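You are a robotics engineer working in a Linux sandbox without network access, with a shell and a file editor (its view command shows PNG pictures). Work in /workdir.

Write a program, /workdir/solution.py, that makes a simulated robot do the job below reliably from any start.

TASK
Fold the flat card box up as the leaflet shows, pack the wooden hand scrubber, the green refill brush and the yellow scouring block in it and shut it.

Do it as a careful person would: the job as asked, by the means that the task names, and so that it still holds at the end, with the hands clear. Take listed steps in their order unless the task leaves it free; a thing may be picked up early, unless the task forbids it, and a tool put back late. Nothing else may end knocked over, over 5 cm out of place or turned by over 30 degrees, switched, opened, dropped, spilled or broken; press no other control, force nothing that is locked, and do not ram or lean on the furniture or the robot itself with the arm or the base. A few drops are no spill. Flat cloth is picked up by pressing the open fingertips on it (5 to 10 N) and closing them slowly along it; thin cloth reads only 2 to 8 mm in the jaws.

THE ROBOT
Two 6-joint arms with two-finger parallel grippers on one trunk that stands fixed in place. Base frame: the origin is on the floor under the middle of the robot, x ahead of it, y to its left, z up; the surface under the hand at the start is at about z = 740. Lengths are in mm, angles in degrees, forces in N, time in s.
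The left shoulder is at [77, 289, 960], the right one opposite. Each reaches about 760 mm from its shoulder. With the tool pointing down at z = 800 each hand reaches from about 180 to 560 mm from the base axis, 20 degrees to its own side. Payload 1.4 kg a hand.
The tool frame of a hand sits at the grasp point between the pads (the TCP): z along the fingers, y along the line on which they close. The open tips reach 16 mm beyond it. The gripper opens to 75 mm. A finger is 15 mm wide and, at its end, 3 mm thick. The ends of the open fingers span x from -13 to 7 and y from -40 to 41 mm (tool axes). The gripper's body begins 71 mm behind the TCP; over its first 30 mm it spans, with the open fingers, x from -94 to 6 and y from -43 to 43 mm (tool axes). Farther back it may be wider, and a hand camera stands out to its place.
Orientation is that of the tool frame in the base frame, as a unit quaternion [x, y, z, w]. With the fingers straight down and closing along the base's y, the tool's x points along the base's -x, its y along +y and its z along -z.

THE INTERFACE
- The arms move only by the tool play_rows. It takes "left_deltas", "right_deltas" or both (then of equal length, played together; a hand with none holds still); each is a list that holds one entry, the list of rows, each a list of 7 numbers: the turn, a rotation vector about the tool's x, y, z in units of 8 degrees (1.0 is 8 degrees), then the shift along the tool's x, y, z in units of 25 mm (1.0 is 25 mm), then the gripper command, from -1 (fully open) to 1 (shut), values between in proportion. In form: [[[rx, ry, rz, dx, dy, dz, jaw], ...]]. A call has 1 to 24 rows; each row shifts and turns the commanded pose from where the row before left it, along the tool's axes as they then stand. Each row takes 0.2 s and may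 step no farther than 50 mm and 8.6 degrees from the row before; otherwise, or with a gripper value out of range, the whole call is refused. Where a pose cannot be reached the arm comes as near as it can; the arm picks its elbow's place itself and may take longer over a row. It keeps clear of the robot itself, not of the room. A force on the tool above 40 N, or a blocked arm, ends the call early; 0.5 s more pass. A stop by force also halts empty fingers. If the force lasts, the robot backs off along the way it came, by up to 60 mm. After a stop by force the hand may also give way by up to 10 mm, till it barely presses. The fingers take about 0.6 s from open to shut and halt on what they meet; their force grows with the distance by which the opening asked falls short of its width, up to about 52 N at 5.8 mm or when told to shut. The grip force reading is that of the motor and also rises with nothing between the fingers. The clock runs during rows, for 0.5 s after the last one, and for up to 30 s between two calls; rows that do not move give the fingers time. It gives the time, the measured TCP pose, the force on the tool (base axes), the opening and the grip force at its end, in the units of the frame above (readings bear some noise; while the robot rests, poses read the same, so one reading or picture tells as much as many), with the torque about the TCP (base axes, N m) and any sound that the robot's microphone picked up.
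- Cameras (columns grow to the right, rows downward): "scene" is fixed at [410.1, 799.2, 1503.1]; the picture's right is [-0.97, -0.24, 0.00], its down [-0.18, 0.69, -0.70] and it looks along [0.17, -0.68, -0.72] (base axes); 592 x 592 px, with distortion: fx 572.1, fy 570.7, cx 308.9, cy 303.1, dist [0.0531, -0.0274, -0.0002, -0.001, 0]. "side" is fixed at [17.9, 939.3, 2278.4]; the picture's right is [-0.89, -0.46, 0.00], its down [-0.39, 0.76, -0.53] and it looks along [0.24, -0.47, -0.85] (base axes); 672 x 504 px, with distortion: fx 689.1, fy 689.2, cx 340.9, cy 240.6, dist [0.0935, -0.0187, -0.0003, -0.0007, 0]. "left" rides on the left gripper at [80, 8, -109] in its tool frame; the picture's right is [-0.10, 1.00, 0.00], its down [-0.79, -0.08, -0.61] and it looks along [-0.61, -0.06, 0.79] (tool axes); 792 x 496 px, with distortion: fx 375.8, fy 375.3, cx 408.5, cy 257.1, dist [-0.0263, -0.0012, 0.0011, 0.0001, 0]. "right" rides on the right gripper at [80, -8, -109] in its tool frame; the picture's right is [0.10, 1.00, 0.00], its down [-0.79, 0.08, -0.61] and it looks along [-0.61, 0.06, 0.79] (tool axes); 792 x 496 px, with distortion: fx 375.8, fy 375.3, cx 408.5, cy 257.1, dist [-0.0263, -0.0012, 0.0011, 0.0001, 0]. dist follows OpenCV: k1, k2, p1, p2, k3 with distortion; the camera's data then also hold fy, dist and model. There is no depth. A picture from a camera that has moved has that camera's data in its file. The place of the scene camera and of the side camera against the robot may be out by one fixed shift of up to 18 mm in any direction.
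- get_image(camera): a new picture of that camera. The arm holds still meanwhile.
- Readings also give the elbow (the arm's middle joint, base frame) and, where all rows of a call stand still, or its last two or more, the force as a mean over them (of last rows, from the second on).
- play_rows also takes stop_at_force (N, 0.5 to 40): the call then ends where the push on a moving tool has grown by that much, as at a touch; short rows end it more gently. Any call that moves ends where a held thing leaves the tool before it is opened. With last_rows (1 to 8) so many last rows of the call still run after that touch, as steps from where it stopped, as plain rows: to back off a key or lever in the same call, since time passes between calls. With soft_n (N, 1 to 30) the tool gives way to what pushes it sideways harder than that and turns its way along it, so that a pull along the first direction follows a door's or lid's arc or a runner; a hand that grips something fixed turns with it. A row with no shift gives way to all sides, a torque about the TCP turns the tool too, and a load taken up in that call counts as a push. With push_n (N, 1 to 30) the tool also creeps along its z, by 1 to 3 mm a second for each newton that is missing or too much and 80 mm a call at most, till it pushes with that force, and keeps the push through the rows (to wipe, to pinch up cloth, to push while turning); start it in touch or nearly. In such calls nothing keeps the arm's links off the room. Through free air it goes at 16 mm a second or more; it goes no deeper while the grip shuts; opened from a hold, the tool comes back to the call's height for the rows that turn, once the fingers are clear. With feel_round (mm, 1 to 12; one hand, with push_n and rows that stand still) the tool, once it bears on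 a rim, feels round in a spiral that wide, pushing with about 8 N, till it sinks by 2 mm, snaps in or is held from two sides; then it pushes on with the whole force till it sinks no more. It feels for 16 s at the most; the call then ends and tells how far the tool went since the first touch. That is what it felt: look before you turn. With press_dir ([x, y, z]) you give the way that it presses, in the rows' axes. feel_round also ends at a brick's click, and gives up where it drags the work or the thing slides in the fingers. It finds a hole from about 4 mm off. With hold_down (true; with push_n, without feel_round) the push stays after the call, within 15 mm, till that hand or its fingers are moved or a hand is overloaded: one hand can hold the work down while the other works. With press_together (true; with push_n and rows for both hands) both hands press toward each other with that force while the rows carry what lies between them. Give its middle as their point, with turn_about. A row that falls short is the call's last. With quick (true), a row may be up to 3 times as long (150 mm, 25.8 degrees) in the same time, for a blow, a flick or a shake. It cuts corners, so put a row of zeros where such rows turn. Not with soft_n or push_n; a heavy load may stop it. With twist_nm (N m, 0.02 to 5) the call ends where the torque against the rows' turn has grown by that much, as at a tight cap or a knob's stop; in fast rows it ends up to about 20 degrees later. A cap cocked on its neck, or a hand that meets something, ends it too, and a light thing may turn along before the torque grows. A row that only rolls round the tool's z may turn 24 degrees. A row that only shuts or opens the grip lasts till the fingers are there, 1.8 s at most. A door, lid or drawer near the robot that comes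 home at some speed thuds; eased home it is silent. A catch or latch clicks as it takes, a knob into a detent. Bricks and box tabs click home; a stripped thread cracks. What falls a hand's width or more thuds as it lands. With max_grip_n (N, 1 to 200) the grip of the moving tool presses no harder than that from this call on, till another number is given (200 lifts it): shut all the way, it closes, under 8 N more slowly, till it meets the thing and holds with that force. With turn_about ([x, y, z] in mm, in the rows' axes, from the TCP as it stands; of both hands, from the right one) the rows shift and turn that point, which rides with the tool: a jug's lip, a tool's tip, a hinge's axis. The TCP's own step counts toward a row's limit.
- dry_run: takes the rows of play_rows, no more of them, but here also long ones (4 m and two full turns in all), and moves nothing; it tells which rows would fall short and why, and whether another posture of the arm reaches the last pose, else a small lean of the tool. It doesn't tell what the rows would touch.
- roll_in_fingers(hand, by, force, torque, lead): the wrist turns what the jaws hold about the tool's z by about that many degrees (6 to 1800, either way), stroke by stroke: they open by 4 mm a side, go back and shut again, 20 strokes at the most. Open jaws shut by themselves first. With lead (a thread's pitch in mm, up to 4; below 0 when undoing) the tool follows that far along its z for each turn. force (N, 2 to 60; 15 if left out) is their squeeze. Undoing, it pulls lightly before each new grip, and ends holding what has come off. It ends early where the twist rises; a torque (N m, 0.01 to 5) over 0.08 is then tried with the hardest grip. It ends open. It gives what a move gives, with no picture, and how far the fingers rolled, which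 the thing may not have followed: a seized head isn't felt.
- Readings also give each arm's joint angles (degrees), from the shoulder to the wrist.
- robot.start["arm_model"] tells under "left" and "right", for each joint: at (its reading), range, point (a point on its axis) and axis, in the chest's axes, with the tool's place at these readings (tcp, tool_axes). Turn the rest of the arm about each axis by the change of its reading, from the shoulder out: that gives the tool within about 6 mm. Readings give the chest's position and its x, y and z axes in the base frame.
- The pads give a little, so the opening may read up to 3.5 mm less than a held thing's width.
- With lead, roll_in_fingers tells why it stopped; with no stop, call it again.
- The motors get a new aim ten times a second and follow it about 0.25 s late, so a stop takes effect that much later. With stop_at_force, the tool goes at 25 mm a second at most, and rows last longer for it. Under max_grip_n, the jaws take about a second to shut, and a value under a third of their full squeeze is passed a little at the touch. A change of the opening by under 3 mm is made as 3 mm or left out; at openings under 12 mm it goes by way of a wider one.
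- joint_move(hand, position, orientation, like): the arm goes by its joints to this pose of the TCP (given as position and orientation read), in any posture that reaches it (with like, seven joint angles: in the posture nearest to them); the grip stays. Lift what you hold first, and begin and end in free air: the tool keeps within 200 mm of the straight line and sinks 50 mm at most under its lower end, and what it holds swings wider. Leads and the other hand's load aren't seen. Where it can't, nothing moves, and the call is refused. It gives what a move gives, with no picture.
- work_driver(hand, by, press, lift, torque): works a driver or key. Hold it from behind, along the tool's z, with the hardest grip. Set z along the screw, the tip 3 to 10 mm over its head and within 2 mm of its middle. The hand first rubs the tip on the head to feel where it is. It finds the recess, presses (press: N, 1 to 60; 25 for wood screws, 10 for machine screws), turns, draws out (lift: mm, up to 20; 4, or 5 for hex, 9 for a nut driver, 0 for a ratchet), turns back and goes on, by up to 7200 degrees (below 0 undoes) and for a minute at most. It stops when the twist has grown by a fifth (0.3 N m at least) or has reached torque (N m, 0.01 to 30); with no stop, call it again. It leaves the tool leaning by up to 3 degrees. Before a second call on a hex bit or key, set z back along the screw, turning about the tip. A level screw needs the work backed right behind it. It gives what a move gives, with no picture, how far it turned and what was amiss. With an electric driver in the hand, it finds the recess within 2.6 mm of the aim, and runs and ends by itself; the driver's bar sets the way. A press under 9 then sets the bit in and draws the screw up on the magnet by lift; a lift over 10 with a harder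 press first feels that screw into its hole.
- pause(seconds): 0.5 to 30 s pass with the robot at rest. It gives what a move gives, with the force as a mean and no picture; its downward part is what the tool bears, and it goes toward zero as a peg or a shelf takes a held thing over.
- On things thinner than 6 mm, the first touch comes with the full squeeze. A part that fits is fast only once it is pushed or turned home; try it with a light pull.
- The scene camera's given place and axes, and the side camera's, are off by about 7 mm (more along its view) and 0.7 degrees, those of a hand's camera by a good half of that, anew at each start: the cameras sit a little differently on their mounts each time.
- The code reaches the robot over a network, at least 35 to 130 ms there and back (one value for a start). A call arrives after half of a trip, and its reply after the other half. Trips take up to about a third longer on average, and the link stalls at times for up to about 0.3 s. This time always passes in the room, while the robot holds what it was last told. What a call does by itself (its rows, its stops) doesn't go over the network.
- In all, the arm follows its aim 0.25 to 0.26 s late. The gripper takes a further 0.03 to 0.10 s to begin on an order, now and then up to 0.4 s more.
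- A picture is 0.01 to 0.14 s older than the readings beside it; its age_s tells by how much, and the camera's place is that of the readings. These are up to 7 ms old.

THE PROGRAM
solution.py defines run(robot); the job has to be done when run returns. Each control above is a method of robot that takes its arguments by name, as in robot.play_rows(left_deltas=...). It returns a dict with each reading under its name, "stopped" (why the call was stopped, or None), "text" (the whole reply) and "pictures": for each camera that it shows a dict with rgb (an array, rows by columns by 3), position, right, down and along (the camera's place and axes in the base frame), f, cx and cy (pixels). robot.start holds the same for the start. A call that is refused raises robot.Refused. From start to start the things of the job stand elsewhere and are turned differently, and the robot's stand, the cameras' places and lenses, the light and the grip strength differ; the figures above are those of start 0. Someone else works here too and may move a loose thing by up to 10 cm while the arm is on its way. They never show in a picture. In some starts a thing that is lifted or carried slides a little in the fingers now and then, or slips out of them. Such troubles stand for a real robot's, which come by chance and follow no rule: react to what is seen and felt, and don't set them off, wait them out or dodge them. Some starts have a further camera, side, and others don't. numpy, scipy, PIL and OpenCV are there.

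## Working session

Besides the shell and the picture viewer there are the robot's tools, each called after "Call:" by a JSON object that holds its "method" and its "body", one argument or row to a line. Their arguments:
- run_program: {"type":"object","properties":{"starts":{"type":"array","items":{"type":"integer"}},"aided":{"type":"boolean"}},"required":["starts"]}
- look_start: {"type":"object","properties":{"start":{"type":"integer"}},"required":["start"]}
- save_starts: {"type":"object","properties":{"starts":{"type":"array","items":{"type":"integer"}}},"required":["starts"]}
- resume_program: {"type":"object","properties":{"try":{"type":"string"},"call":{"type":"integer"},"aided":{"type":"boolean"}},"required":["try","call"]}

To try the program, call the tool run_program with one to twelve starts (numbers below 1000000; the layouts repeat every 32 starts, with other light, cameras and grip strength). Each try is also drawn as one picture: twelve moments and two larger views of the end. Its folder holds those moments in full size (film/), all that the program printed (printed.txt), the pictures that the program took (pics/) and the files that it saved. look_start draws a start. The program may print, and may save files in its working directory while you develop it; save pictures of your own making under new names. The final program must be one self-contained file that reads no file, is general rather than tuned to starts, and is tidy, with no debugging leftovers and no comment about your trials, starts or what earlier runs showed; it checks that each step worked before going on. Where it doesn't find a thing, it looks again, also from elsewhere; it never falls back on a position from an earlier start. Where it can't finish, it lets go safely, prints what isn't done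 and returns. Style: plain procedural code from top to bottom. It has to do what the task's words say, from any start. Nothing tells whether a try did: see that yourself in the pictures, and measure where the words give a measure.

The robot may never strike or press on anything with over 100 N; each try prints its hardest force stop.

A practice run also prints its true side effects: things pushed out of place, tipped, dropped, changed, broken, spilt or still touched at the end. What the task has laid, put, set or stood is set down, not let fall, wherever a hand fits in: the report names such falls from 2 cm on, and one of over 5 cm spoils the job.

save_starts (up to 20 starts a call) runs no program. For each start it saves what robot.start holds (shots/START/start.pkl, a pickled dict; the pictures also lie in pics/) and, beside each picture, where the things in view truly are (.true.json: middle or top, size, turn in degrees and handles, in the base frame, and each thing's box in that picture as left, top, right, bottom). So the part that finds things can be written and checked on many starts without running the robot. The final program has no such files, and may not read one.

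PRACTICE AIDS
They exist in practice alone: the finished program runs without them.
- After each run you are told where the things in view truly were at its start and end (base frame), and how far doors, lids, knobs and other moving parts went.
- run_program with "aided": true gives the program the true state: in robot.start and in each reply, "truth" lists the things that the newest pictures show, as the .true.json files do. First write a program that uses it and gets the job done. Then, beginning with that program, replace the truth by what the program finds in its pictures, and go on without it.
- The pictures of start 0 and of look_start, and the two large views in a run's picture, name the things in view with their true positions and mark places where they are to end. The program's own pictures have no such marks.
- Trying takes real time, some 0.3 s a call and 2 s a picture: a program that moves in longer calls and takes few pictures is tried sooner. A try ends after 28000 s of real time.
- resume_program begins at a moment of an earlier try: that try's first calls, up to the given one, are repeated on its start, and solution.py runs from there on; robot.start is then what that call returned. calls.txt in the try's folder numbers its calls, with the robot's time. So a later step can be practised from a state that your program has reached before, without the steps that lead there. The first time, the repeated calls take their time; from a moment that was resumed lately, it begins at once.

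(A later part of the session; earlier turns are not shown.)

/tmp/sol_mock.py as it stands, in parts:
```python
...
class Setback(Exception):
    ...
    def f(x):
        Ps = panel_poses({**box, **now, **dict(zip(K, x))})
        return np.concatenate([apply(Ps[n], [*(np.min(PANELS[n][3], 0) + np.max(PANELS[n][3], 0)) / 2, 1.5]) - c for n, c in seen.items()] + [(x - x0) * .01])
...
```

View /workdir/runs/075_start437/film.png

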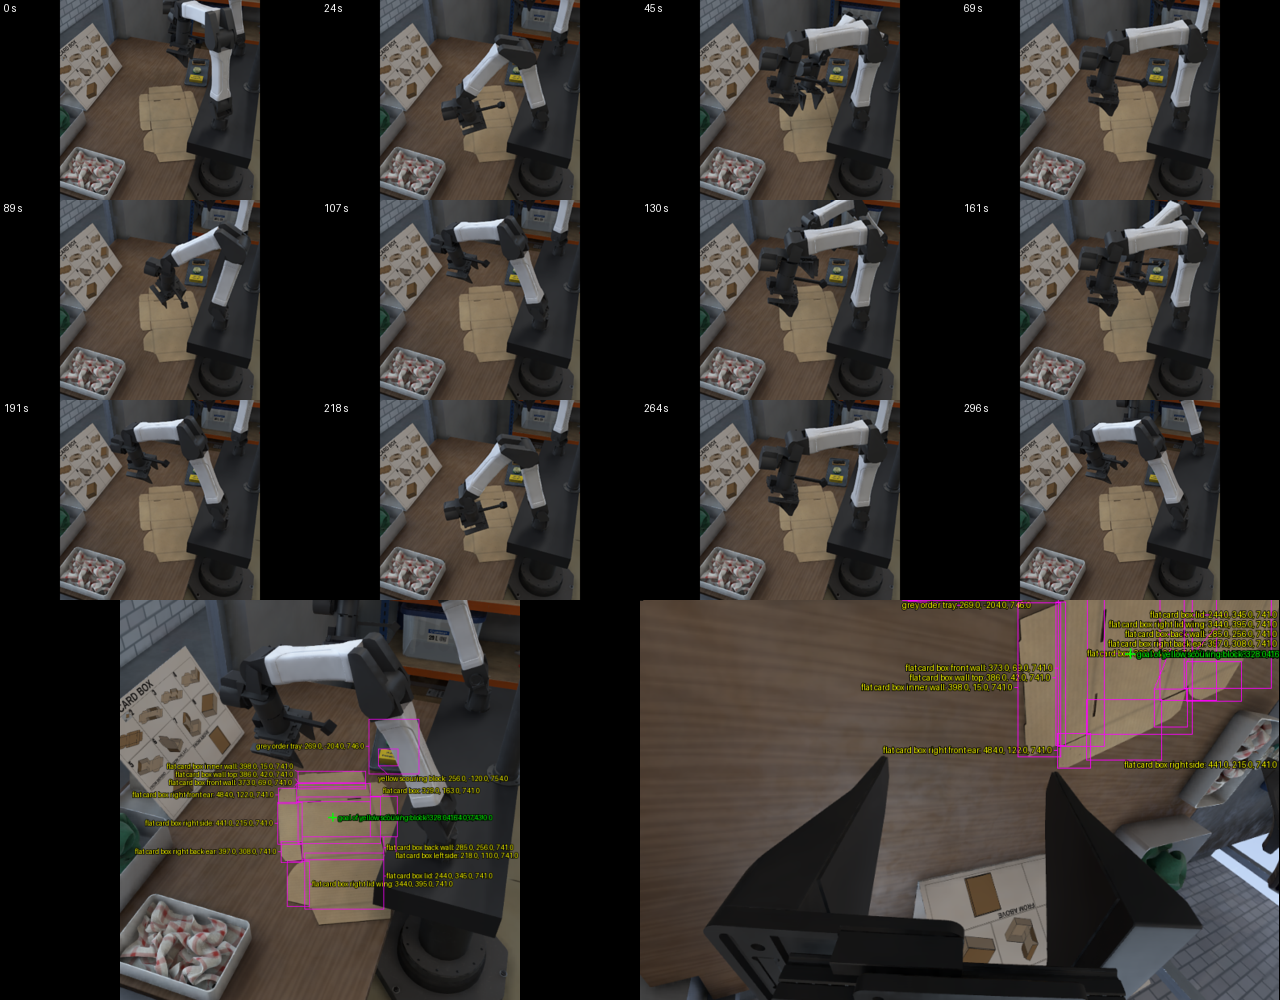

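View /workdir/runs/075_start419/film.png

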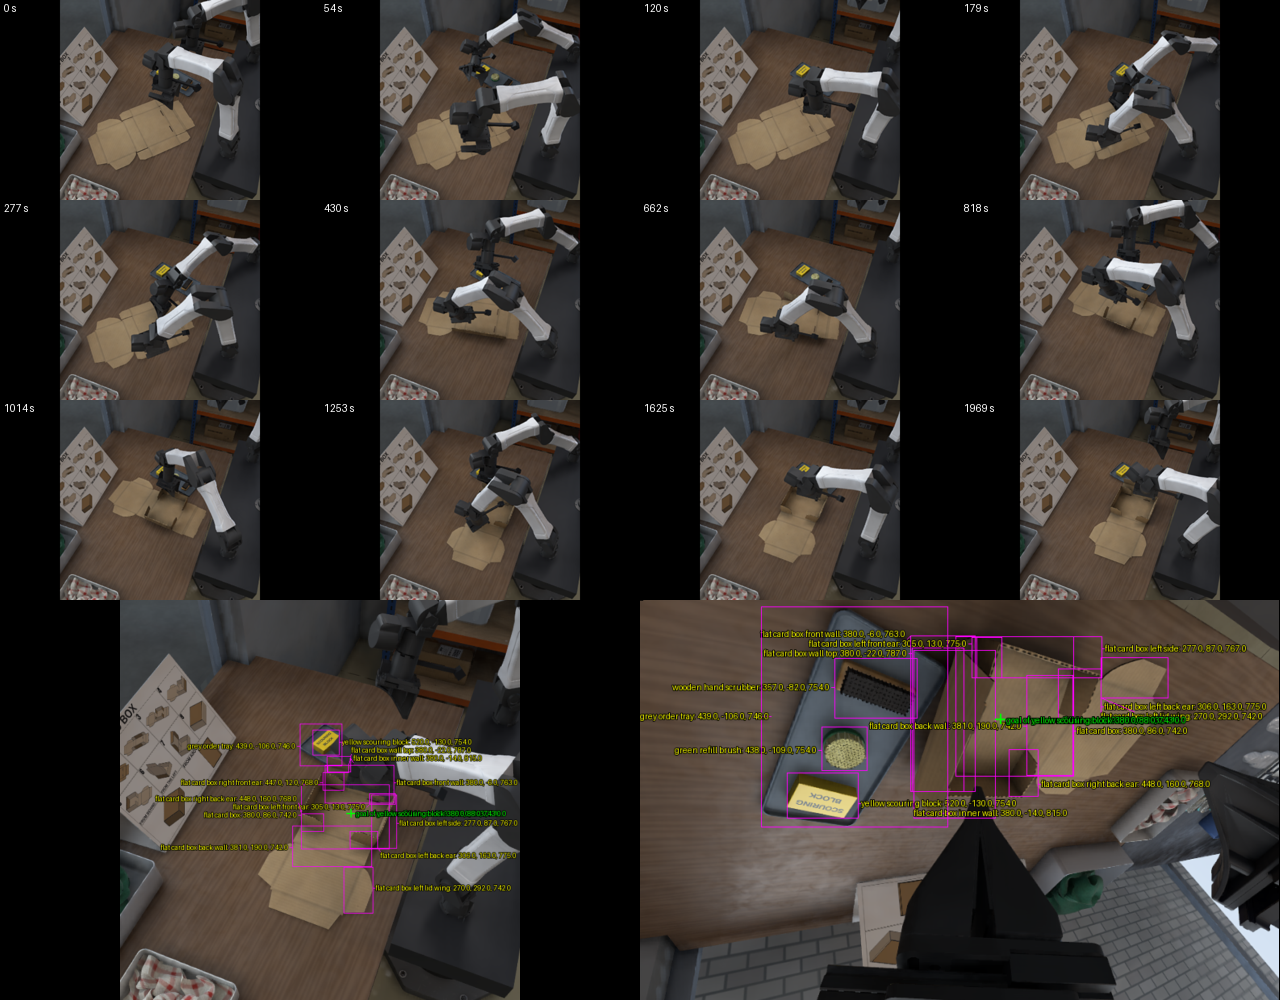

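```bash
cd /workdir; cat runs/075_start437/pics/004_left.json; echo; cat dev/g_see.py
```

```text
{"position": [234.8, 372.9, 1013.2], "right": [0.1181, 0.8498, -0.5136], "down": [0.8817, 0.1481, 0.448], "along": [0.4568, -0.5057, -0.7318], "f": 375.8, "cx": 408.5, "cy": 257.1, "fy": 375.3, "dist": [-0.0263, -0.0012, 0.0011, 0.0001, 0], "model": "radial", "age_s": 0.095}


# ---------------------------------------------------------------- pictures

def camera_pose(picture):
    T = shift(picture['position'])
    T[:3, :3] = Rotation.from_matrix(np.transpose([picture[axis] for axis in ('right', 'down', 'along')])).as_matrix()
    return T


def pixels(view, X, pose=None):
    """Where points appear in a view."""
    X = apply(inv(view['pose'] if pose is None else pose), X)
    x, y = np.moveaxis(np.clip(X[..., :2] / np.maximum(X[..., 2:], 1), -2, 2), -1, 0)
    k1, k2, p1, p2, k3 = view.get('dist', [0] * 5)
    r2 = np.minimum(x * x + y * y, 2)
    gain = 1 + r2 * (k1 + r2 * (k2 + r2 * k3))
    return vec(view['f'] * (x * gain + 2 * p1 * x * y + p2 * (r2 + 2 * x * x)) + view['cx'],
               view.get('fy', view['f']) * (y * gain + 2 * p2 * x * y + p1 * (r2 + 2 * y * y)) + view['cy'])


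def sample(image, at):
    return map_coordinates(image, [at[..., 1], at[..., 0]], order=1)


def make_view(picture, pose):
    """Adds the brightness, two colour measures that shade leaves alone, and where no arm is in the way."""
    red, green, blue = np.moveaxis(np.log(cv2.GaussianBlur(picture['rgb'].astype(np.float32), (0, 0), .9) + 8), -1, 0)
    view = dict(picture, pose=pose, light=green.copy(), warm=red - green, tone=green - .45 * red - .55 * blue)
    view['open'] = np.pad(np.ones(np.array(red.shape) - 6, np.float32), 3)
    for h in HANDS:
        middles, radii = arm_balls(h, S[h]['q'], opening(h))
        for X, at, r in zip(apply(inv(pose), middles), pixels(view, middles), radii):
            if X[2] > r + 30 and norm(X[:2]) < 1.6 * X[2]:
                cv2.circle(view['open'], at.astype(int).tolist(), int(view['f'] * (r + 6) / X[2]) + 2, 0, -1)
    return view


def take_picture(camera):
    reply = S['robot'].get_image(camera=camera)
    listen(reply)
    return reply['pictures'][camera]


def take_view(h):
    picture = take_picture(h)
    return dict(make_view(picture, true_pose(h) @ S[h]['mount']), hand=h, q=S[h]['q'])


def peak(strength, offsets):
    """For each row, the place and the height of its highest hump."""
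    top = strength.max(1)
    weights = np.maximum(strength - .6 * top[:, None], 0) * (np.abs(offsets - offsets[strength.argmax(1), None]) < 3)
    return weights @ offsets / (weights.sum(1) + 1e-9), top


def robust_step(J, miss, scale, sigma, prior, spread):
    """The step that best takes out these misses and the priors' misses, heedless of outliers, with its covariance."""
    step = np.zeros(len(prior))
    for widen in (3, 2, 1.4, 1, 1, 1):
        weights = 1 / (1 + ((miss - J @ step) / (scale * widen))**2)**2 / sigma**2
        covariance = inv(J.T @ (J * weights[:, None]) + np.diag(spread**-2.))
        step = covariance @ (J.T @ (weights * miss) + prior / spread**2)
    return step, covariance


# ---------------------------------------------------------------- finding the box in pictures

WIDE = (20, 14, 10, 7, 5, 4, 4)  # pixels searched for an edge, round by round


def panel_model(name):
    """The planes that bound a panel, and points with their directions along its rim."""
    corners = np.c_[PANELS[name][3], np.zeros(len(PANELS[name][3]))]
    planes, points, ways = [(0, 0, 1, -CARD), (0, 0, -1, 0)], [], []
    for a, b in zip(corners, np.roll(corners, -1, 0)):
        way = (b - a) / norm(b - a)
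        planes.append((way[1], -way[0], 0, way[0] * a[1] - way[1] * a[0]))
        for X in a + np.arange(4, norm(b - a) - 3, 7)[:, None] * way:
            on_tab = X[1] < -187 and 33 < abs(X[0]) < 74
            if not on_tab:
                points.append(X)
                ways.append(way)
    return np.array(planes, float), np.array(points), np.array(ways)


MODELS = {name: panel_model(name) for name in PANELS}


def cast(eye, targets, poses):
    """How far along the way from the eye to each target the box is met (1 at the target), and its normal there."""
    depth, normals = np.full(len(targets), np.inf), np.zeros((len(targets), 3))
    for name, T in poses.items():
        planes = MODELS[name][0] @ inv(T)
        rate = (targets - eye) @ planes[:, :3].T + 1e-9
        t = -(planes[:, :3] @ eye + planes[:, 3]) / rate
        enter = np.where(rate < 0, t, 0)
        near = enter.max(1)
        met = (near < np.where(rate > 0, t, np.inf).min(1)) & (near < depth)
        depth[met], normals[met] = near[met], planes[enter[met].argmax(1), :3]
    return depth, normals


def box_edges(view, box, names=PANELS):
    """Points of the box's edges that a view should show: their panel, place on the blank, place in the room, the way
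    across the edge (outward on the silhouette), and whether they are on the silhouette."""
    poses, eye = panel_poses(box), view['pose'][:3, 3]
    rims = [(name, z) for name in names for z in (0, CARD / 2, CARD)]
    panel = np.concatenate([[list(PANELS).index(name)] * len(MODELS[name][1]) for name, _ in rims])
    flat = np.vstack([MODELS[name][1] + z * UP for name, z in rims])
    X = np.vstack([apply(poses[name], MODELS[name][1] + z * UP) for name, z in rims])
    across = np.cross(X - eye, np.vstack([MODELS[name][2] @ poses[name][:3, :3].T for name, _ in rims]))
    steep = norm(across) / norm(X - eye) > .25
    across /= norm(across)[:, None]
    shown = steep & (sample(view['open'], pixels(view, X)) > .99)
    panel, flat, X, across = panel[shown], flat[shown], X[shown], across[shown]
    depth, normals = cast(eye, (X + np.multiply.outer([-4, -.4, .4, 4], across)).reshape(-1, 3), poses)
    met, normals = np.isfinite(depth).reshape(4, -1), normals.reshape(4, -1, 3)
    behind = (np.minimum(depth, 9).reshape(4, -1) - 1) * norm(X - eye)
    middle = flat[:, 2] == CARD / 2
    on_table = eye[0] + (X[:, 0] - eye[0]) * (eye[2] - TABLE) / np.maximum(eye[2] - X[:, 2], 1) > S['edge'] + 5
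    outer = ~middle & on_table & (met[0] == met[1]) & (met[2] == met[3]) & (met[1] != met[2])
    inner = middle & met.all(0) & (np.abs(behind[1:3].min(0)) < 5) & ((normals[0] * normals[3]).sum(1) < .8)
    across[met[3]] *= -1
    return [part[outer | inner] for part in (panel, flat, X, across, outer)]


def edge_profiles(view, X, across, outer, reach):
    """The edges' pixels and normals, offsets along these, and how strong an edge there is at each (1 is plain)."""
    at = pixels(view, X)
    normal = pixels(view, X + across) - at
    normal /= norm(normal)[:, None]
    offsets = np.arange(-reach - 2, reach + 2.1, .5)
    along = np.multiply.outer([-2, 0, 2], normal[:, None, ::-1] * [1, -1])
    grid = at[:, None] + offsets[:, None] * normal[:, None] + along
    tone, light, free = (sample(view[key], grid).mean(0) for key in ('tone', 'light', 'open'))
    strength = np.where(outer[:, None], (tone[:, :-8] - tone[:, 8:]) / .06, np.abs(light[:, :-8] - light[:, 8:]) / .2)
    return at, normal, offsets[4:-4], strength * (np.minimum(free[:, :-8], free[:, 8:]) > .99)


def fit_box(views, box, spreads, camera_spread=(1.5, .3), reaches=(14, 10, 7, 5, 4, 4)):
    """Adjusts the named values of the box's state, each within its spread, and the cameras' poses to the pictures.
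    Gives the state, the cameras' poses, the covariance and, for each view, which silhouette points were found."""
    keys, prior = list(spreads), np.array([box[key] for key in spreads], float)
    n, about = len(keys), np.array([0, 0, 150.])
    spread = np.r_[list(spreads.values()), np.tile(np.repeat(camera_spread, 3), len(views))]
    x = np.zeros(len(spread))
    for reach in reaches:
        varied = {**box, **dict(zip(keys, (prior + x[:n] + np.eye(n + 1, n, -1) * .1).T))}
        poses = np.stack([np.broadcast_to(T, (n + 1, 4, 4)) for T in panel_poses(varied).values()], 1)
        rows, found = [], []
        for i, view in enumerate(views):
            own = slice(n + 6 * i, n + 6 * i + 6)
            cameras = [view['pose'] @ nudge(x[own] + step, about) for step in np.eye(7, 6, -1) * .1]
            view = dict(view, pose=cameras[0])
            panel, flat, X, across, outer = box_edges(view, {**box, **dict(zip(keys, prior + x[:n]))})
            at, normal, offsets, strength = edge_profiles(view, X, across, outer, reach)
            miss, top = peak(strength * (1 - .3 * (offsets / reach)**2), offsets)
            J = np.zeros((len(X), len(x)))
            moved = np.einsum('knij,nj->kni', poses[1:, panel, :3], np.c_[flat, np.ones(len(X))])
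            J[:, :n] = ((pixels(view, moved) - at) * normal).sum(-1).T * 10
            J[:, own] = ((pixels(view, X, np.array(cameras[1:])) - at) * normal).sum(-1).T * 10
            rows.append((J[top > .5], miss[top > .5], np.where(outer, 1, 2.5)[top > .5]))
            found.append(((top > .5) & (np.abs(miss) < 2))[outer])
        J, miss, loose = join(*rows)
        step, covariance = robust_step(J, miss, max(reach / 3, 1.5) * np.sqrt(loose), 1.5 * loose, -x, spread)
        x += step
    cameras = [view['pose'] @ nudge(x[n + 6 * i:n + 6 * i + 6], about) for i, view in enumerate(views)]
    return {**box, **dict(zip(keys, prior + x[:n]))}, cameras, covariance, found


def with_angles(box, names, angles):
    """The state with these creases at one angle, or at one each."""
    return {**box, **dict(zip(names, np.broadcast_to(angles, len(names))))}


def scan_angles(views, box, names, angles):
    """The state, of those with the creases at these angles, in which their panels' edges stand out best."""
    moving = [name for name, (parent, *_) in PANELS.items() if name in names or parent in names or 'tip' in names]
    scores = np.zeros(len(angles))
    for i, angle in enumerate(angles):
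        for view in views:
            _, _, X, across, outer = box_edges(view, with_angles(box, names, angle), moving)
            scores[i] += (np.minimum(edge_profiles(view, X, across, outer, 3)[3].max(1, initial=0), 1.2) - .45).sum()
    return with_angles(box, names, angles[scores.argmax()])


def probes(view, box):
    """Points of the blank's frame on either side of the box's silhouette, with 1 for card and -1 for table."""
    X = apply(blank_pose(box), np.mgrid[-210:211:15, -250:381:15, 3:4].reshape(3, -1).T)
    met = np.isfinite(cast(view['pose'][:3, 3], X, panel_poses(box))[0]).reshape(29, -1).astype(np.uint8)
    band = cv2.morphologyEx(met, cv2.MORPH_GRADIENT, np.ones((5, 5))).ravel() > 0
    return apply(inv(blank_pose(box)), X[band]), met.ravel()[band] * 2. - 1


def parting(view, at, sign):
    """How well the probes part card from table, for each set of their pixels."""
    tone, free = sample(view['tone'], at), sample(view['open'], at) * (sample(view['light'], at) > 3.7)
    level = (tone * free).sum(1, keepdims=True) / (free.sum(1, keepdims=True) + 1)
    return (np.clip(tone - level, -.04, .04) * free) @ sign


def aimed(view, box):
    """The view with its camera turned so that the box's silhouette parts card from table best."""
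    X, sign = probes(view, box)
    X = apply(blank_pose(box), X)
    best, _ = search(lambda P: parting(view, pixels(view, X, view['pose'] @ turn(P)), sign), [-11] * 3, [11] * 3)
    return dict(view, pose=view['pose'] @ turn(best))


def locate_box(views, box, shifts, turns):
    """The state, of those shifted and turned by so much, whose silhouette parts card from table best."""
    probed = [(view, *probes(view, box)) for view in views]

    def score(P):
        places = blank_pose(dict(zip(PLACE, P.T)))
        return sum(parting(view, pixels(view, apply(places, X)), sign) for view, X, sign in probed)

    steps = np.arange(-shifts, shifts + 1, 25)
    grid = vec(*np.meshgrid(steps, steps, np.arange(-turns, turns + 1, 10))).reshape(-1, 3)
    grid += [box[key] for key in PLACE]
    scores = np.concatenate([score(part) for part in np.array_split(grid, len(grid) // 500 + 1)])
    likeliest = grid[np.argsort(-scores)[:3]]
    best, _ = max((search(score, P - [25, 25, 10], P + [25, 25, 10]) for P in likeliest), key=second)
    return {**box, 'x': best[0], 'y': best[1], 'yaw': wrap(best[2])}
```

```bash
cd /workdir; sed -n '1,440p' dev/d_fold.py
```

```text
# ---------------------------------------------------------------- planning a stroke, holding the card down

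GOOD = -1.  # the value of a plan that is good enough as the box lies


def poor():
    """The value below which a plan is not tried; it sinks with each attempt that has come to nothing."""
    return -2 - S['attempt'] / 8


def plan_stroke(h, poses, gaps, boxes, low, high, cost, skip=(), other=None):
    """The best parameters of a stroke. poses(P) gives the tool's pose at each of the box's states."""
    def score(P):
        T = poses(P[:, None])
        q = joints(h, T)
        jumps = np.abs(np.diff(q, axis=1)).max((1, 2)) > 120
        return (merit(q, clearance(h, q, gaps, boxes, other, skip, False), 5).min(1) - cost(P) - 3 * jumps
                + merit(joints(h, backed(T[:, [0, -1]], 50)), 99).min(1) / 2)

    return search(score, low, high)


def swept_balls(h, poses, gap, force=(0, 0, 0)):
    """The room that an arm takes in these poses, and where it is commanded to be to push with this force."""
    q = joints(h, poses).reshape(-1, 6)
    middles, radii = arm_balls(h, np.vstack([q, q + load_for(h, q, force)]), gap)
    return middles.reshape(-1, 3), np.tile(radii, len(middles))


def off_table(points):
    return np.maximum(S['edge'] + 15 - points[..., 0], 0) / 10


def plan_hold(h, other, boxes, low, high, aim=(0, 0), leeway=(300, 300), height=CARD):
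    """A pose over the blank in which the shut fingertips press down, clear of the other arm and of the panels.
    They must not lean far the way they close, or they catch the card."""
    touched = lying() if height == CARD else FRONT

    def poses(P):
        return shift(vec(P[..., 3], P[..., 4], height)) @ leaning(P) @ shift(-TIP)

    def score(P):
        T = blank_pose() @ poses(P)
        q = joints(h, T)
        every = np.repeat(q[:, None], np.broadcast(*boxes.values()).size, 1)
        tips = np.repeat(apply(T, TIP)[:, None, None], every.shape[1], 1)
        tips_clear = box_distance(tips, boxes, touched)[..., 0] - 6
        clear = np.minimum(clearance(h, every, 0, boxes, tips=False), tips_clear).min(1)
        pressed = q + load_for(h, q, -24 * UP)
        strain = np.maximum(np.abs(pressed - q).max(1) / 14 - 1, 0) + 15 * np.maximum(np.abs(T[:, 2, 1]) - .53, 0)
        middles, radii = arm_balls(h, np.array([q, pressed]), 0)
        clear = np.minimum(clear, (body_distance(middles) - radii).min((0, 2)) + 5)
        apart = (arm_distance(middles, other) - radii).min((0, 2))
        crowded = np.maximum(1 - apart / 60, 0) / 3 + np.maximum(10 - apart, 0) / 6
        return (merit(q, np.minimum(clear, apart / 2)) + merit(joints(h, backed(T, 70)), 99) + merit(pressed, 99) / 2
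                - norm(norm(slack(h, q))) / 25 + .25 - strain - crowded
                - off_table(apply(T, TIP)) - (norm(P[:, :2]) / 100)**2 - norm((P[:, 3:] - aim) / leeway)**2)

    best, value = search(score, (-50, -50, -180, *low), (50, 50, 180, *high))
    return poses(best), value


def hold(h, spot, against=(0, 0, 0), force=20):
    approach(h, blank_pose() @ spot, 70, 0)
    S[h]['holds'] = T = blank_pose() @ spot
    go(h, backed(T, 6), exact=True)
    q = joints(h, T)
    load = load_for(h, q, -force * UP)
    felt = np.linalg.solve(jacobian(h, q, TIP).T, STIFFNESS * (load + np.clip(load, -FRICTION, FRICTION)))[:3]
    go(h, T, step=2, force=-force * min(1, 25 / norm(felt), 14 / np.abs(load).max()) * UP)
    if norm(against):
        follow(h, [q], load=S[h]['load'] + load_for(h, q, against))
    hand, share = S[h], min(1, 28 / norm(S['reply'][h + '_wrist_force']))
    send(h, [hand['q'] + share * (hand['command'] - hand['q'])] * 2)
    show('holds', h)


def let_go(h):
    T = S[h].pop('holds')
    go(h, shift(4 * UP) @ T, step=2)
    go(h, stand_off(h, T, 70))


def ease_off(h, poses, gaps=None):
    follow(h, joints(h, poses), gaps, np.linspace(S[h]['load'], 0, len(poses) + 1)[1:])


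def pusher(name, points, tilt, lean, flip, reach):
    """Poses in which the jaws close across a panel's crease and a fingertip is at the points. The wrist tilts
    outward and leans along the crease; reach is the fingertip's distance outward from the middle of the jaws."""
    out, sign = outward(name), np.where(flip > 0, 1, -1)
    R = rz(atand(out[1], out[0])) @ ry(tilt) @ rx(lean) @ rz(-90 * sign) @ DOWN
    return shift(points) @ R @ shift(-TIP - vec(0, sign * reach, 0))


def outward(name):
    return (blank_pose() @ CREASES[name])[:3, 0]


def bear(h, T, finger, out, push):
    """Sets a fingertip on the table outside its place in pose T and pushes it inward. Gives the table's felt height."""
    go(h, shift(5 * out + 5 * UP) @ T, exact=True)
    q = joints(h, shift(5 * out - 1.5 * UP) @ T)
    follow(h, [q], load=load_for(h, q, -3 * UP, finger))
    felt = shift((apply(true_pose(h), finger) - apply(T, finger)) * UP)
    show('table', h, finger)
    q = joints(h, felt @ T)
    follow(h, [q, q], load=load_for(h, q, -push * out - [[2], [1]] * UP, finger), tail=1)
    show('bears', h, finger)
    return felt


def prying_cost(h, name, P, edge):
    """There must be bare table to start from, and neither touch nor push may be lost in the joints' friction."""
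    lost, out = slack(h, joints(h, pusher(name, edge, P[..., 0], P[..., 1], P[..., 2], 37.5))), outward(name)
    return (off_table(edge + 8 * out) + np.maximum(1.5 - room_distance(edge + 15 * out) / 18, 0)
            + np.maximum(norm(out @ lost) - 9, 0) / 12 + np.maximum(norm(UP @ lost) - 11, 0) / 12)


def more_push():
    """Each new attempt pries harder, till the third."""
    return 1.5 * (S['attempt'] % 3)


def pry(h, name, P, edge, pushes):
    """Raises a flat panel's edge along these points: the outer finger bears on it and takes it along by friction."""
    out, pushes = outward(name), pushes + more_push()
    poses = pusher(name, edge, P[0], P[1], P[2], 37.5)
    finger = TIP + [0, 37.5 * np.sign(out @ poses[0][:3, 1]), 0]
    travel(h, joints(h, shift(5 * out + 35 * UP) @ poses[0]), 75)
    poses = bear(h, poses[0], finger, out, pushes[0]) @ poses
    q = joints(h, np.concatenate([poses[1:], shift(np.outer([0, 10, 20, 30], out)) @ poses[-1]]))
    follow(h, q, load=load_for(h, q, -np.r_[pushes[1:], pushes[-1] / 2, 0, 0, 0][:, None] * out, finger))
    show('pried', h, finger, h)


# ---------------------------------------------------------------- the sides and the lid's wings

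FLAPS = {}  # width, middle of the straight edge, room along it, where the other hand may hold
for hand_name in HANDS:
    near, far = sorted((-55 * SIDE[hand_name], 15 * SIDE[hand_name]))
    FLAPS[hand_name + ' side'] = 53.5, 0, 25, (near, -55), (far, 55)
    FLAPS[hand_name + ' lid wing'] = 45, -212 * SIDE[hand_name], 12, (near, 165), (far, 255)


def side_poses(name, P, a):
    """The parameters: tilt and lean while prying, which finger, place along the crease, tilt and lean while pushing."""
    points = face(name, state({name: a}), FLAPS[name][0] + np.interp(a, [0, 45], [-4, -12.5]), P[..., 3], .5)
    points[..., 2] = np.maximum(points[..., 2], TABLE + 1.5)
    return pusher(name, points, P[..., 4], P[..., 5], P[..., 2], 17)


def first_angle(name):
    """Where the finger starts behind a panel: on the table, unless the panel stands well up."""
    return S['box'][name] - 22 if S['box'][name] > 35 else 0


def plan_side(h, name, goal):
    width, middle, room, *holding = FLAPS[name]
    a = np.array([0, 40, first_angle(name), 90, goal])
    used, out = np.arange(2 if a[2] else 0, 5), outward(name)
    run_up = shift(np.outer([6, 0, 0 if a[2] else 14, 0, 0], out))

    def poses(P):
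        edge = face(name, state({name: a[:2]}), width, P[..., 3])
        prying = pusher(name, edge, P[..., 0], P[..., 1], P[..., 2], 37.5)
        return (run_up @ np.concatenate([prying, side_poses(name, P, a[2:])], -3))[..., used, :, :]

    def cost(P):
        prying = prying_cost(h, name, P, face(name, state({name: 0}), width, P[:, 3]))
        q = joints(h, poses(P[:, None]))
        middles, radii = arm_balls(h, q, 34)
        from_body = (body_distance(middles) - radii).min(-1)
        cramped = np.clip(46 - q[..., 2], 0, 20) / 15 + np.clip(10 - from_body, 0, 15) / 10
        unusual = (((P - [8, 0, 0, middle, 38, 0]) / [30, 50, 99, 100, 50, 60])**2).sum(1)
        return unusual + prying * (not a[2]) + cramped.max(1)

    P, value = plan_stroke(h, poses, np.where(used < 2, 75, 34), state({name: a[used]}),
                           (6, -15, -1, middle - room, 25, -24), (16, 15, 1, middle + room, 45, 24), cost)
    work = swept_balls(h, poses(P)[-2:], 34, -5 * out - 6 * UP)
    if not a[2]:
        work = join(work, swept_balls(h, poses(P)[:2], 75, -12 * out))
    aim, leeway = (0, P[3] * PANELS[name][1][0]), (300, 300 if a[2] else 100)
    spot, held = plan_hold(OTHER[h], work, state({name: a[2:]}), *holding, aim, leeway) if value > poor() else (None, 0)
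    return value + held, h, P, spot


def pushed_angle(name, T, gap):
    """The angle to which the fingertips, at pose T, push a panel from its outer face; gap's sign picks the finger."""
    X = apply(inv(hinge(name)) @ T, [(x, gap / 2 + y * np.sign(gap), 15.5) for x in (-4.2, 6.8) for y in (0, 2.4)])
    return ((atand(X[:, 2], X[:, 0]) + 90) % 360 - 90 + atand(CARD / 2, norm(X[:, ::2]))).max()


def fold_side(name, goal, h, P, spot):
    """Gets a finger under the panel and pushes it over to the goal, from where it springs back."""
    finger, out, aim, felt = TIP + [0, 17 * np.sign(P[2]), 0], outward(name), first_angle(name), np.eye(4)
    hold(OTHER[h], spot, (3 + more_push()) * out)
    approach(h, side_poses(name, P, aim), 55, 34)
    ears = [ear for ear in EARS if PANELS[ear][0] == name and S['box'][ear] < 5]
    S['unsure'] = [([name], ANGLES)] + [(ears, np.arange(-36, 1, 4))] * bool(ears)
    if S['box'][name] < 6:
        pry(h, name, P, face(name, state({name: np.linspace(0, 44, 8)}), FLAPS[name][0], P[3]), np.full(8, 10.))
    if aim:
        go(h, side_poses(name, P, aim), exact=True)
    else:
        start = shift(4 * out) @ side_poses(name, P, 0)
        travel(h, joints(h, shift(15 * out + 25 * UP) @ start), 34)
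        felt = bear(h, start, finger, out, 5)
    force = 3
    for _ in range(16):
        aim = pushed_angle(name, inv(felt) @ true_pose(h), 2 * finger[1])
        debug(' [%.0f %.1fN r%.0f]' % (aim, force, norm(apply(inv(hinge(name)) @ inv(felt) @ true_pose(h), finger)[::2])), end='')
        if aim > goal - 2:
            break
        a = aim + min(goal - aim, 18) * np.array([1, 2, 3]) / 3
        ways = plane(name, state({name: a + np.interp(a, [0, 45], [40, 0])}))[:, :3, 2]
        force = push(h, felt @ side_poses(name, P, a), ways, force, most=12 if goal > 100 else 5, point=finger)
    show('over', h, finger, h)
    ease_off(h, side_poses(name, P, np.linspace(aim, min(aim, 90) - 20, 9)))
    set_gap(h, 60)
    back_off(h, 50)
    S['box'].update({name: max((aim - 18) * 2 / 3, 0), **dict.fromkeys(ears, -14)})
    let_go(OTHER[h])


# ---------------------------------------------------------------- the ears

def ear_poses(name, P, a):
    """The shut fingertips go round low down, but lift the ear over the slots in the base. The parameters are the
    tool's leans and roll, at 0 and at 155."""
    low = apply(inv(CREASES[name]) @ CREASES[PANELS[name][0]], [6, 0, 0])[1]
    points = face(name, state({name: a}), 47, low, 4)
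    points[..., 2] = TABLE + np.interp(a, [45, 95, 115, 150], [8.5, 20, 21, 12])
    late = np.clip(np.asarray(a) / 155, 0, 1)[..., None]
    return shift(points) @ leaning(P[..., :3] * (1 - late) + (P[..., 3:] + P[..., :3] * [0, 0, 1]) * late) @ shift(-TIP)


def plan_ear(h, name, goal):
    """The fingers must come down on bare table and meet the ear at its lower edge: higher up they would push the
    side over instead."""
    a = np.array([-30, 0, 30, 55, 110, goal - 5])
    planes = plane(name, state({name: a, PANELS[name][0]: 88}))
    x0, x1, thick = finger_section(-29)
    corners = [(x, y, -29) for x in (x0, x1) for y in (-thick, thick)]

    def cost(P):
        spare = -apply(inv(planes) @ ear_poses(name, P[:, None], a), corners)[..., 2].max(2)
        cramped = np.maximum(20 - room_distance(apply(ear_poses(name, P, -45), TIP)), 0) / 10
        unusual = ((P / [120, 120, 999, 90, 90, 400])**2).sum(1)
        return np.maximum([4, 11, 10, 5, -8, -2] - spare, 0).max(1) / 10 + cramped + unusual

    P, value = plan_stroke(h, lambda P: ear_poses(name, P, a), 0, None, (-45, -45, -180, -40, -40, -120),
                           (45, 45, 180, 40, 40, 120), cost, [name])
    work = swept_balls(h, ear_poses(name, P, a), 0, 4 * planes[:, :3, 2])
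    boxes = state({name: a[1::2]})
    spot, held = plan_hold(OTHER[h], work, boxes, (-70, -120), (70, 160)) if value > poor() else (None, 0)
    return value + held, h, P, spot


def fold_ear(name, goal, h, P, spot):
    a = np.linspace(S['box'][name] - 20, goal, 31)
    hold(OTHER[h], spot)
    approach(h, ear_poses(name, P, a[0]), 60, 0)
    S['unsure'] = [([PANELS[name][0]], ANGLES[14:25]), ([name], np.arange(-32, 113, 4))]
    path, ways, force = ear_poses(name, P, a), plane(name, state({name: a + 10}))[:, :3, 2], 0
    go(h, path[0], exact=True)
    for i in range(1, 31, 5):
        force = push(h, path[i:i + 5], ways[i:i + 5], force, most=6)
        debug(' [%.0f %.1fN]' % (a[i + 4], force), end='')
    show('over', h, TIP, h)
    ease_off(h, ear_poses(name, P, np.linspace(goal, 60, 14)))
    back_off(h, 60)
    S['box'][name] = 85
    let_go(OTHER[h])


# ---------------------------------------------------------------- the front wall

ROLL = np.array([  # angles of the three panels, fingertip from the inner wall's crease, tilt, opening
    (0, 0, 0, 42, 44, 0), (10, 13, 13, 38, 44, 0), (8, 29, 29, 16, 44, 0), (45, 23, 22, 12, 42, 20),
    (90, 30, 10, 14, 40, 58), (90, 48, 17, 22, 40, 46), (90, 68, 27, 23, 38, 41), (90, 86, 37, 20, 32, 31),
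    (90, 98, 47, 17, 22, 21), (90, 98, 62, 21, 12, 17), (90, 98, 54, 38, 0, 27)], float)
RAISED, ROLLED = 4, 10
FRONT = ('front wall', 'wall top', 'inner wall')
SEATED = dict(zip(FRONT, (90, 84, 96)))
RAISED_STATES = np.array([(wall, top, top / 3) for wall in range(0, 57, 4) for top in range(0, 25, 6)])
ROLLED_STATES = np.array([(wall, *top) for wall in range(34, 59, 6) for top in (
    (10, 0), (20, 2), (30, 3), (42, 4), (56, 4), (70, 4), (84, 6), (52, 18), (57, 35), (57, 51), (45, 66))]
                         + [(90, 70, 108), (90, 84, 96), (0, 0, 0), (4, 8, 0), (16, 8, 0)])


def roll_state(k):
    *angles, radius, tilt, gap = [np.interp(k, np.arange(len(ROLL)), column) for column in ROLL.T]
    return state(dict(zip(FRONT, angles))), radius, tilt, gap


def roll_poses(P, k):
    """The inner finger pushes the inner wall up and over, while the outer one comes to back the front wall.
    It keeps near the inner wall's crease, or that would take all the bend and leave the tabs too high. It rides up
    a wall that is raised for the first time, so it meets one raised before that much higher.
    The parameters: tilt while prying, lean, which finger, place along the crease."""
    box, radius, tilt, gap = roll_state(k)
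    radius = radius + np.interp(k, [RAISED, RAISED + 1], [8, 0]) * (roll_begin() == 3)
    points = face('inner wall', box, radius, P[..., 3], 1.5)
    points[..., 2] = np.maximum(points[..., 2], TABLE + 4)
    return pusher('front wall', points, tilt, P[..., 1], P[..., 2], -gap / 2)


def roll_begin():
    """Where in the roll the wall is taken up, as far as it has sprung back."""
    wall, *top = (S['box'][name] for name in FRONT)
    return 6 if wall > 30 and sum(top) > 75 else 3 if wall > 35 else 0


def roll_start(P, begin):
    out = outward('front wall')
    return shift(40 * out + 7 * UP if begin else 15 * out) @ roll_poses(P, np.full(1, begin))


def plan_roll(h, name, end):
    begin, flat = roll_begin(), state(dict.fromkeys(FRONT, np.zeros(1)))
    k = np.unique(np.clip([0, 2, 3, 5, 7, 10], begin, end))

    def poses(P):
        prying = pusher(name, face(name, flat, 110.7, P[..., 3]), P[..., 0], P[..., 1], P[..., 2], 37.5)
        return np.concatenate([roll_start(P, begin) if begin else prying, roll_poses(P, k)], -3)

    def cost(P):
        prying = prying_cost(h, name, P, face(name, flat, 110.7, P[:, 3]))
        return (((P - [8, 0, 0, 0]) / [30, 40, 99, 60])**2).sum(1) + prying * (not begin)

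    P, value = plan_stroke(h, poses, [ROLL[begin, 5] if begin else 75, *ROLL[k, 5]], roll_state(np.r_[begin, k])[0],
                           (6, -12, -1, -18), (16, 12, 1, 18), cost, FRONT)
    work = swept_balls(h, poses(P), 50, -5 * outward(name) - 2 * UP)
    boxes = roll_state(k[::2])[0]
    spot, held = plan_hold(OTHER[h], work, boxes, (-70, 0), (70, 55), (0, 15)) if value > poor() else (None, 0)
    return value + held, h, P, spot, end


def plan_front(h, name, _):
    """Where there is no room to reach the whole roll, the wall is only raised at first: then it needs less."""
    plans = [plan_roll(h, name, ROLLED)]
    if plans[0][0] < GOOD and not roll_begin():
        value, *how = plan_roll(h, name, RAISED)
        plans.append((value + GOOD, *how))
    return max(plans, key=first)


def fold_front(name, _, h, P, spot, end):
    """Raises the front wall, rolls the inner wall over it and seats the tabs. A wall that has sprung back half rolled
    is stood up again by the outer finger."""
    out, begin = outward(name), roll_begin()
    hold(OTHER[h], spot, (1 + more_push()) * out)
    approach(h, roll_start(P, begin)[0], 70, ROLL[begin, 5])
    start, = roll_start(P, begin)
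    S['unsure'] = [(FRONT, RAISED_STATES if begin < RAISED else ROLLED_STATES)]
    if face('inner wall', S['box'], 50.7)[2] < TABLE + 9 and not begin:
        a = np.linspace(0, 22, 13)
        edge = face('inner wall', state(dict.fromkeys(FRONT, a)), 50.7, P[3])
        pry(h, name, P, edge, np.interp(a, [2, 10], [10.8, 8.8]))
        go(h, stand_off(h, start, 50), gap=0)
    go(h, start, exact=True)
    go(h, roll_poses(P, begin), step=5)
    force = 2
    for k in range(begin, end):
        steps = k + np.arange(1, 7) / 6
        poses, gaps = roll_poses(P, steps), roll_state(steps)[3]
        if k < RAISED:
            servo(h, poses, gaps, most=9)
        else:
            S['unsure'] = [(FRONT, ROLLED_STATES)]
            # The wall is only just kept upright: pressed inward, it would swing the ears into the inner wall's way.
            inward = -np.outer(np.interp(steps, [4, 6, 8], [3, .5, 3.5]), out)
            force = push(h, poses, np.tile(-UP, (6, 1)), min(force, 5) if k == 9 else force, gaps, 17, beside=inward)
            for _ in range(2):
                if (true_pose(h) - poses[-1])[2, 3] > 4 and force < 17:
                    force = push(h, poses[-1:], -UP[None], force, most=17, beside=inward[-1:])
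        show('k%d %.0fN gap %.0f' % (k + 1, force, opening(h)), h, TIP, h if k in ROLL_SHOWS else None)
    if end == ROLLED:
        seat_tabs(h, pusher(name, face(name, state({name: 90}), 11, P[3], -5), 0, P[1], P[2], 0))
    else:
        steps = np.linspace(end, 2.5, 10)
        ease_off(h, roll_poses(P, steps), roll_state(steps)[3])
        back_off(h, 60)
        S['box'].update(zip(FRONT, (46, 12, 4)))
        S['unsure'] = [(FRONT, RAISED_STATES[np.abs(RAISED_STATES[:, 0] - 22) > 16])]
    let_go(OTHER[h])


def unload(h):
    follow(h, joints(h, true_pose(h)[None]))


def strip(h, foot, grip):
    """Squeezes the two walls together at their foot, then draws the inner one down in a light grip."""
    q = joints(h, foot)
    for gap in (27, 21, 27):
        above = (true_pose(h) - foot)[2, 3]
        if above > 6:
            follow(h, [q] * 3, [gap], load_for(h, q, -min(above / 2, 9) * UP))
            show('down %d' % gap, h)
    unload(h)
    set_gap(h, 0)
    show('squeezed gap %.1f' % opening(h), h, TIP, h)
    if opening(h) < 5:
        raise Setback('the inner wall is not between the fingers')
    set_gap(h, 0, grip)
    q = joints(h, true_pose(h))
    for force in (10, 16, 22):
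        follow(h, [q] * 3, load=load_for(h, q, -force * UP))
        show('strip %d gap %.1f grip %.0f' % (force, opening(h), S['reply'][h + '_gripper_force']), h, TIP, h)


def seat_tabs(h, foot):
    """Strips the inner wall down till its tabs are heard to click into their slots, and once more to press them home.
    If the wall has stood by itself since it was last stripped, and no sound comes, they have gone in unheard."""
    stood = S['box']['front wall'] > 80
    for count, grip in enumerate((10, 14, 7, 12, 14)):
        try:
            strip(h, foot, 14 if S['seated'] else grip)
        except Setback as setback:
            print(setback)
        unload(h)
        if S['seated'] or opening(h) < 5 and S['clicks'] < 2:
            break
        S['box'].update(SEATED)
        if S['clicks'] >= 2 or stood and count > 2:
            S['box'].update(dict.fromkeys(SIDES, 90))
            S.update(seated=True, unsure=[], loose=set())
        set_gap(h, 16)
        go(h, shift(3 * UP) @ foot, step=5, exact=True)
    set_gap(h, 30)
    back_off(h, 65)


def is_seated(*_):
    return S['seated']
```

```bash
cd /workdir/dev; grep -n "def read_pose" -B3 -A22 b_move.py a_geom.py | head -90; grep -n "def true_pose" -A14 *.py | head -40; grep -n "def joints" -A22 a_geom.py b_move.py; grep -n "far off" -B22 -A8 b_move.py
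```

```text
b_move.py-1-
b_move.py-2-# ---------------------------------------------------------------- moving
b_move.py-3-
b_move.py:4:def read_pose(h):
b_move.py-5-    T = shift(S['reply'][h + '_position'])
b_move.py-6-    T[:3, :3] = Rotation.from_quat(S['reply'][h + '_orientation']).as_matrix()
b_move.py-7-    return T
b_move.py-8-
b_move.py-9-
b_move.py-10-def listen(reply):
b_move.py-11-    S['clicks'] += str(reply.get('heard')).count('click')
b_move.py-12-
b_move.py-13-
b_move.py-14-def read(reply):
b_move.py-15-    """Takes in a reply; the pose reading refines the rounded joint angles."""
b_move.py-16-    S['reply'] = reply
b_move.py-17-    listen(reply)
b_move.py-18-    for h in HANDS:
b_move.py-19-        q = np.delete(reply[h + '_joint angles'], 2)
b_move.py-20-        T, T0 = read_pose(h), fk(h, q)
b_move.py-21-        miss = np.r_[(T - T0)[:3, 3], np.radians(turn_of(T @ inv(T0)))]
b_move.py-22-        weight = np.repeat([10, 1000], 3)
b_move.py-23-        A = np.vstack([np.radians(jacobian(h, q, np.zeros(3))) * weight[:, None], np.eye(6) * 30])
b_move.py-24-        S[h]['q'] = q + np.linalg.lstsq(A, np.r_[miss * weight, np.zeros(6)], rcond=None)[0]
b_move.py-25-
b_move.py-26-
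a_geom.py:187:def true_pose(h, q=None, cal=None):
a_geom.py-188-    """Where the TCP really is. cal holds the joints' offsets and the shifts of shoulder and tool."""
a_geom.py-189-    cal = S[h]['cal'] if cal is None else cal
a_geom.py-190-    q = S[h]['q'] - FLEX * S[h]['load'] if q is None else q
a_geom.py-191-    return shift(cal[6:9]) @ fk(h, q + cal[:6]) @ shift(cal[9:])
a_geom.py-192-
a_geom.py-193-
a_geom.py-194-def joints(h, T):
a_geom.py-195-    cal = S[h]['cal']
a_geom.py-196-    return ik(h, shift(-cal[6:9]) @ T @ shift(-cal[9:])) - cal[:6]
a_geom.py-197-
a_geom.py:194:def joints(h, T):
a_geom.py-195-    cal = S[h]['cal']
a_geom.py-196-    return ik(h, shift(-cal[6:9]) @ T @ shift(-cal[9:])) - cal[:6]
a_geom.py-197-
127-    path = line(h, T, step)
128-    load = np.linspace(S[h]['load'], load_for(h, path[-1], force, point), len(path) + 1)[1:]
129-    follow(h, path, None if gap is None else [gap], load)
130-    if exact:
131-        settle(h, path[-1])
132-
133-
134-def slack(h, q):
135-    """The force at the fingertips that each joint's friction stands for."""
136-    return np.linalg.pinv(np.swapaxes(jacobian(h, q, TIP), -1, -2))[..., :3, :] * STIFFNESS * FRICTION
137-
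138-
139-def split_load(h, q, load, point):
140-    """A load as a force at this point of the tool, and what that leaves over."""
141-    force = np.linalg.lstsq(load_for(h, q, np.eye(3), point).T, load, rcond=None)[0]
142-    return force, np.clip(load - load_for(h, q, force, point), -2, 2)
143-
144-
145-def lag(h, q, point):
146-    """How far a point of the tool is from where these joint angles would put it."""
147-    miss = apply(fk(h, q), point) - apply(fk(h, S[h]['q'] - FLEX * S[h]['load']), point)
148-    if norm(miss) > 30:
149:        raise Setback(f'the {h} hand is far off its path')
150-    return miss
151-
152-
153-def push(h, poses, ways, force, gaps=None, most=12., point=TIP, beside=(0, 0, 0)):
154-    """Moves through poses while pushing along these ways, and with a set force beside that. Gives the force that the
155-    lag at the end calls for."""
156-    path = joints(h, poses)
157-    loads, steady = load_for(h, path, ways, point), load_for(h, path, beside, point)
```

```bash
cd /workdir; python3 - <<'EOF'
import cv2,glob,numpy as np
fs=sorted(glob.glob('runs/075_start437/pics/*.png'))
fs=[f for f in fs if 'side' not in f][:18]
ims=[cv2.putText(cv2.resize(cv2.imread(f),(396,248)),f.split('/')[-1],(5,20),0,.6,(0,255,255),2) for f in fs]
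ims+=[ims[0]*0]*(-len(ims)%4)
cv2.imwrite('/tmp/a.png',np.vstack([np.hstack(ims[i:i+4]) for i in range(0,len(ims),4)]))
EOF
grep get_image runs/075_start419/calls.txt | awk '{printf "%s:%s ", $1, $2}'
```

```text
3:13.4 5:17.7 8:24.8 12:35.8 14:41.9 17:50.0 19:54.5 21:60.6 24:67.6 26:73.0 30:84.3 32:89.8 35:97.0 37:103.2 39:107.2 42:113.9 45:119.7 46:119.8 49:128.0 59:142.6 96:201.4 97:201.5 99:205.9 109:221.5 151:286.1 152:286.2 154:290.6 161:303.5 206:372.5 207:372.6 211:391.0 228:422.7 229:422.8 231:429.6 239:441.1 292:518.0 293:518.1 295:524.9 304:537.2 325:576.5 326:576.6 328:582.3 337:598.6 362:642.3 363:642.4 366:654.3 386:686.5 387:686.6 389:693.0 398:707.6 423:753.9 424:754.0 426:760.6 435:774.8 459:817.7 460:817.8 463:840.0 482:871.9 483:872.0 485:877.0 494:889.3 518:928.3 519:928.4 522:936.0 538:961.7 539:961.8 542:968.5 552:986.6 553:986.7 556:1011.6 586:1062.1 587:1062.3 590:1072.0 600:1085.9 630:1142.3 631:1142.4 634:1155.1 650:1184.6 651:1184.7 653:1189.2 663:1203.1 701:1263.1 702:1263.2 704:1269.8 714:1282.3 750:1338.0 751:1338.2 754:1351.9 771:1380.2 772:1380.3 774:1385.0 784:1398.3 824:1457.6 825:1457.7 827:1462.8 835:1473.7 874:1534.1 875:1534.2 877:1539.5 887:1552.5 926:1613.2 927:1613.4 930:1629.3 950:1660.9 951:1661.0 954:1670.0 961:1681.0 1000:1740.2 1001:1740.3 1003:1745.5 1013:1758.2 1052:1816.4 1053:1816.5 1055:1821.7 1064:1833.5 1104:1892.6 1105:1892.8 1107:1898.0 1117:1911.3 1152:1965.0 1153:1965.1 
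```

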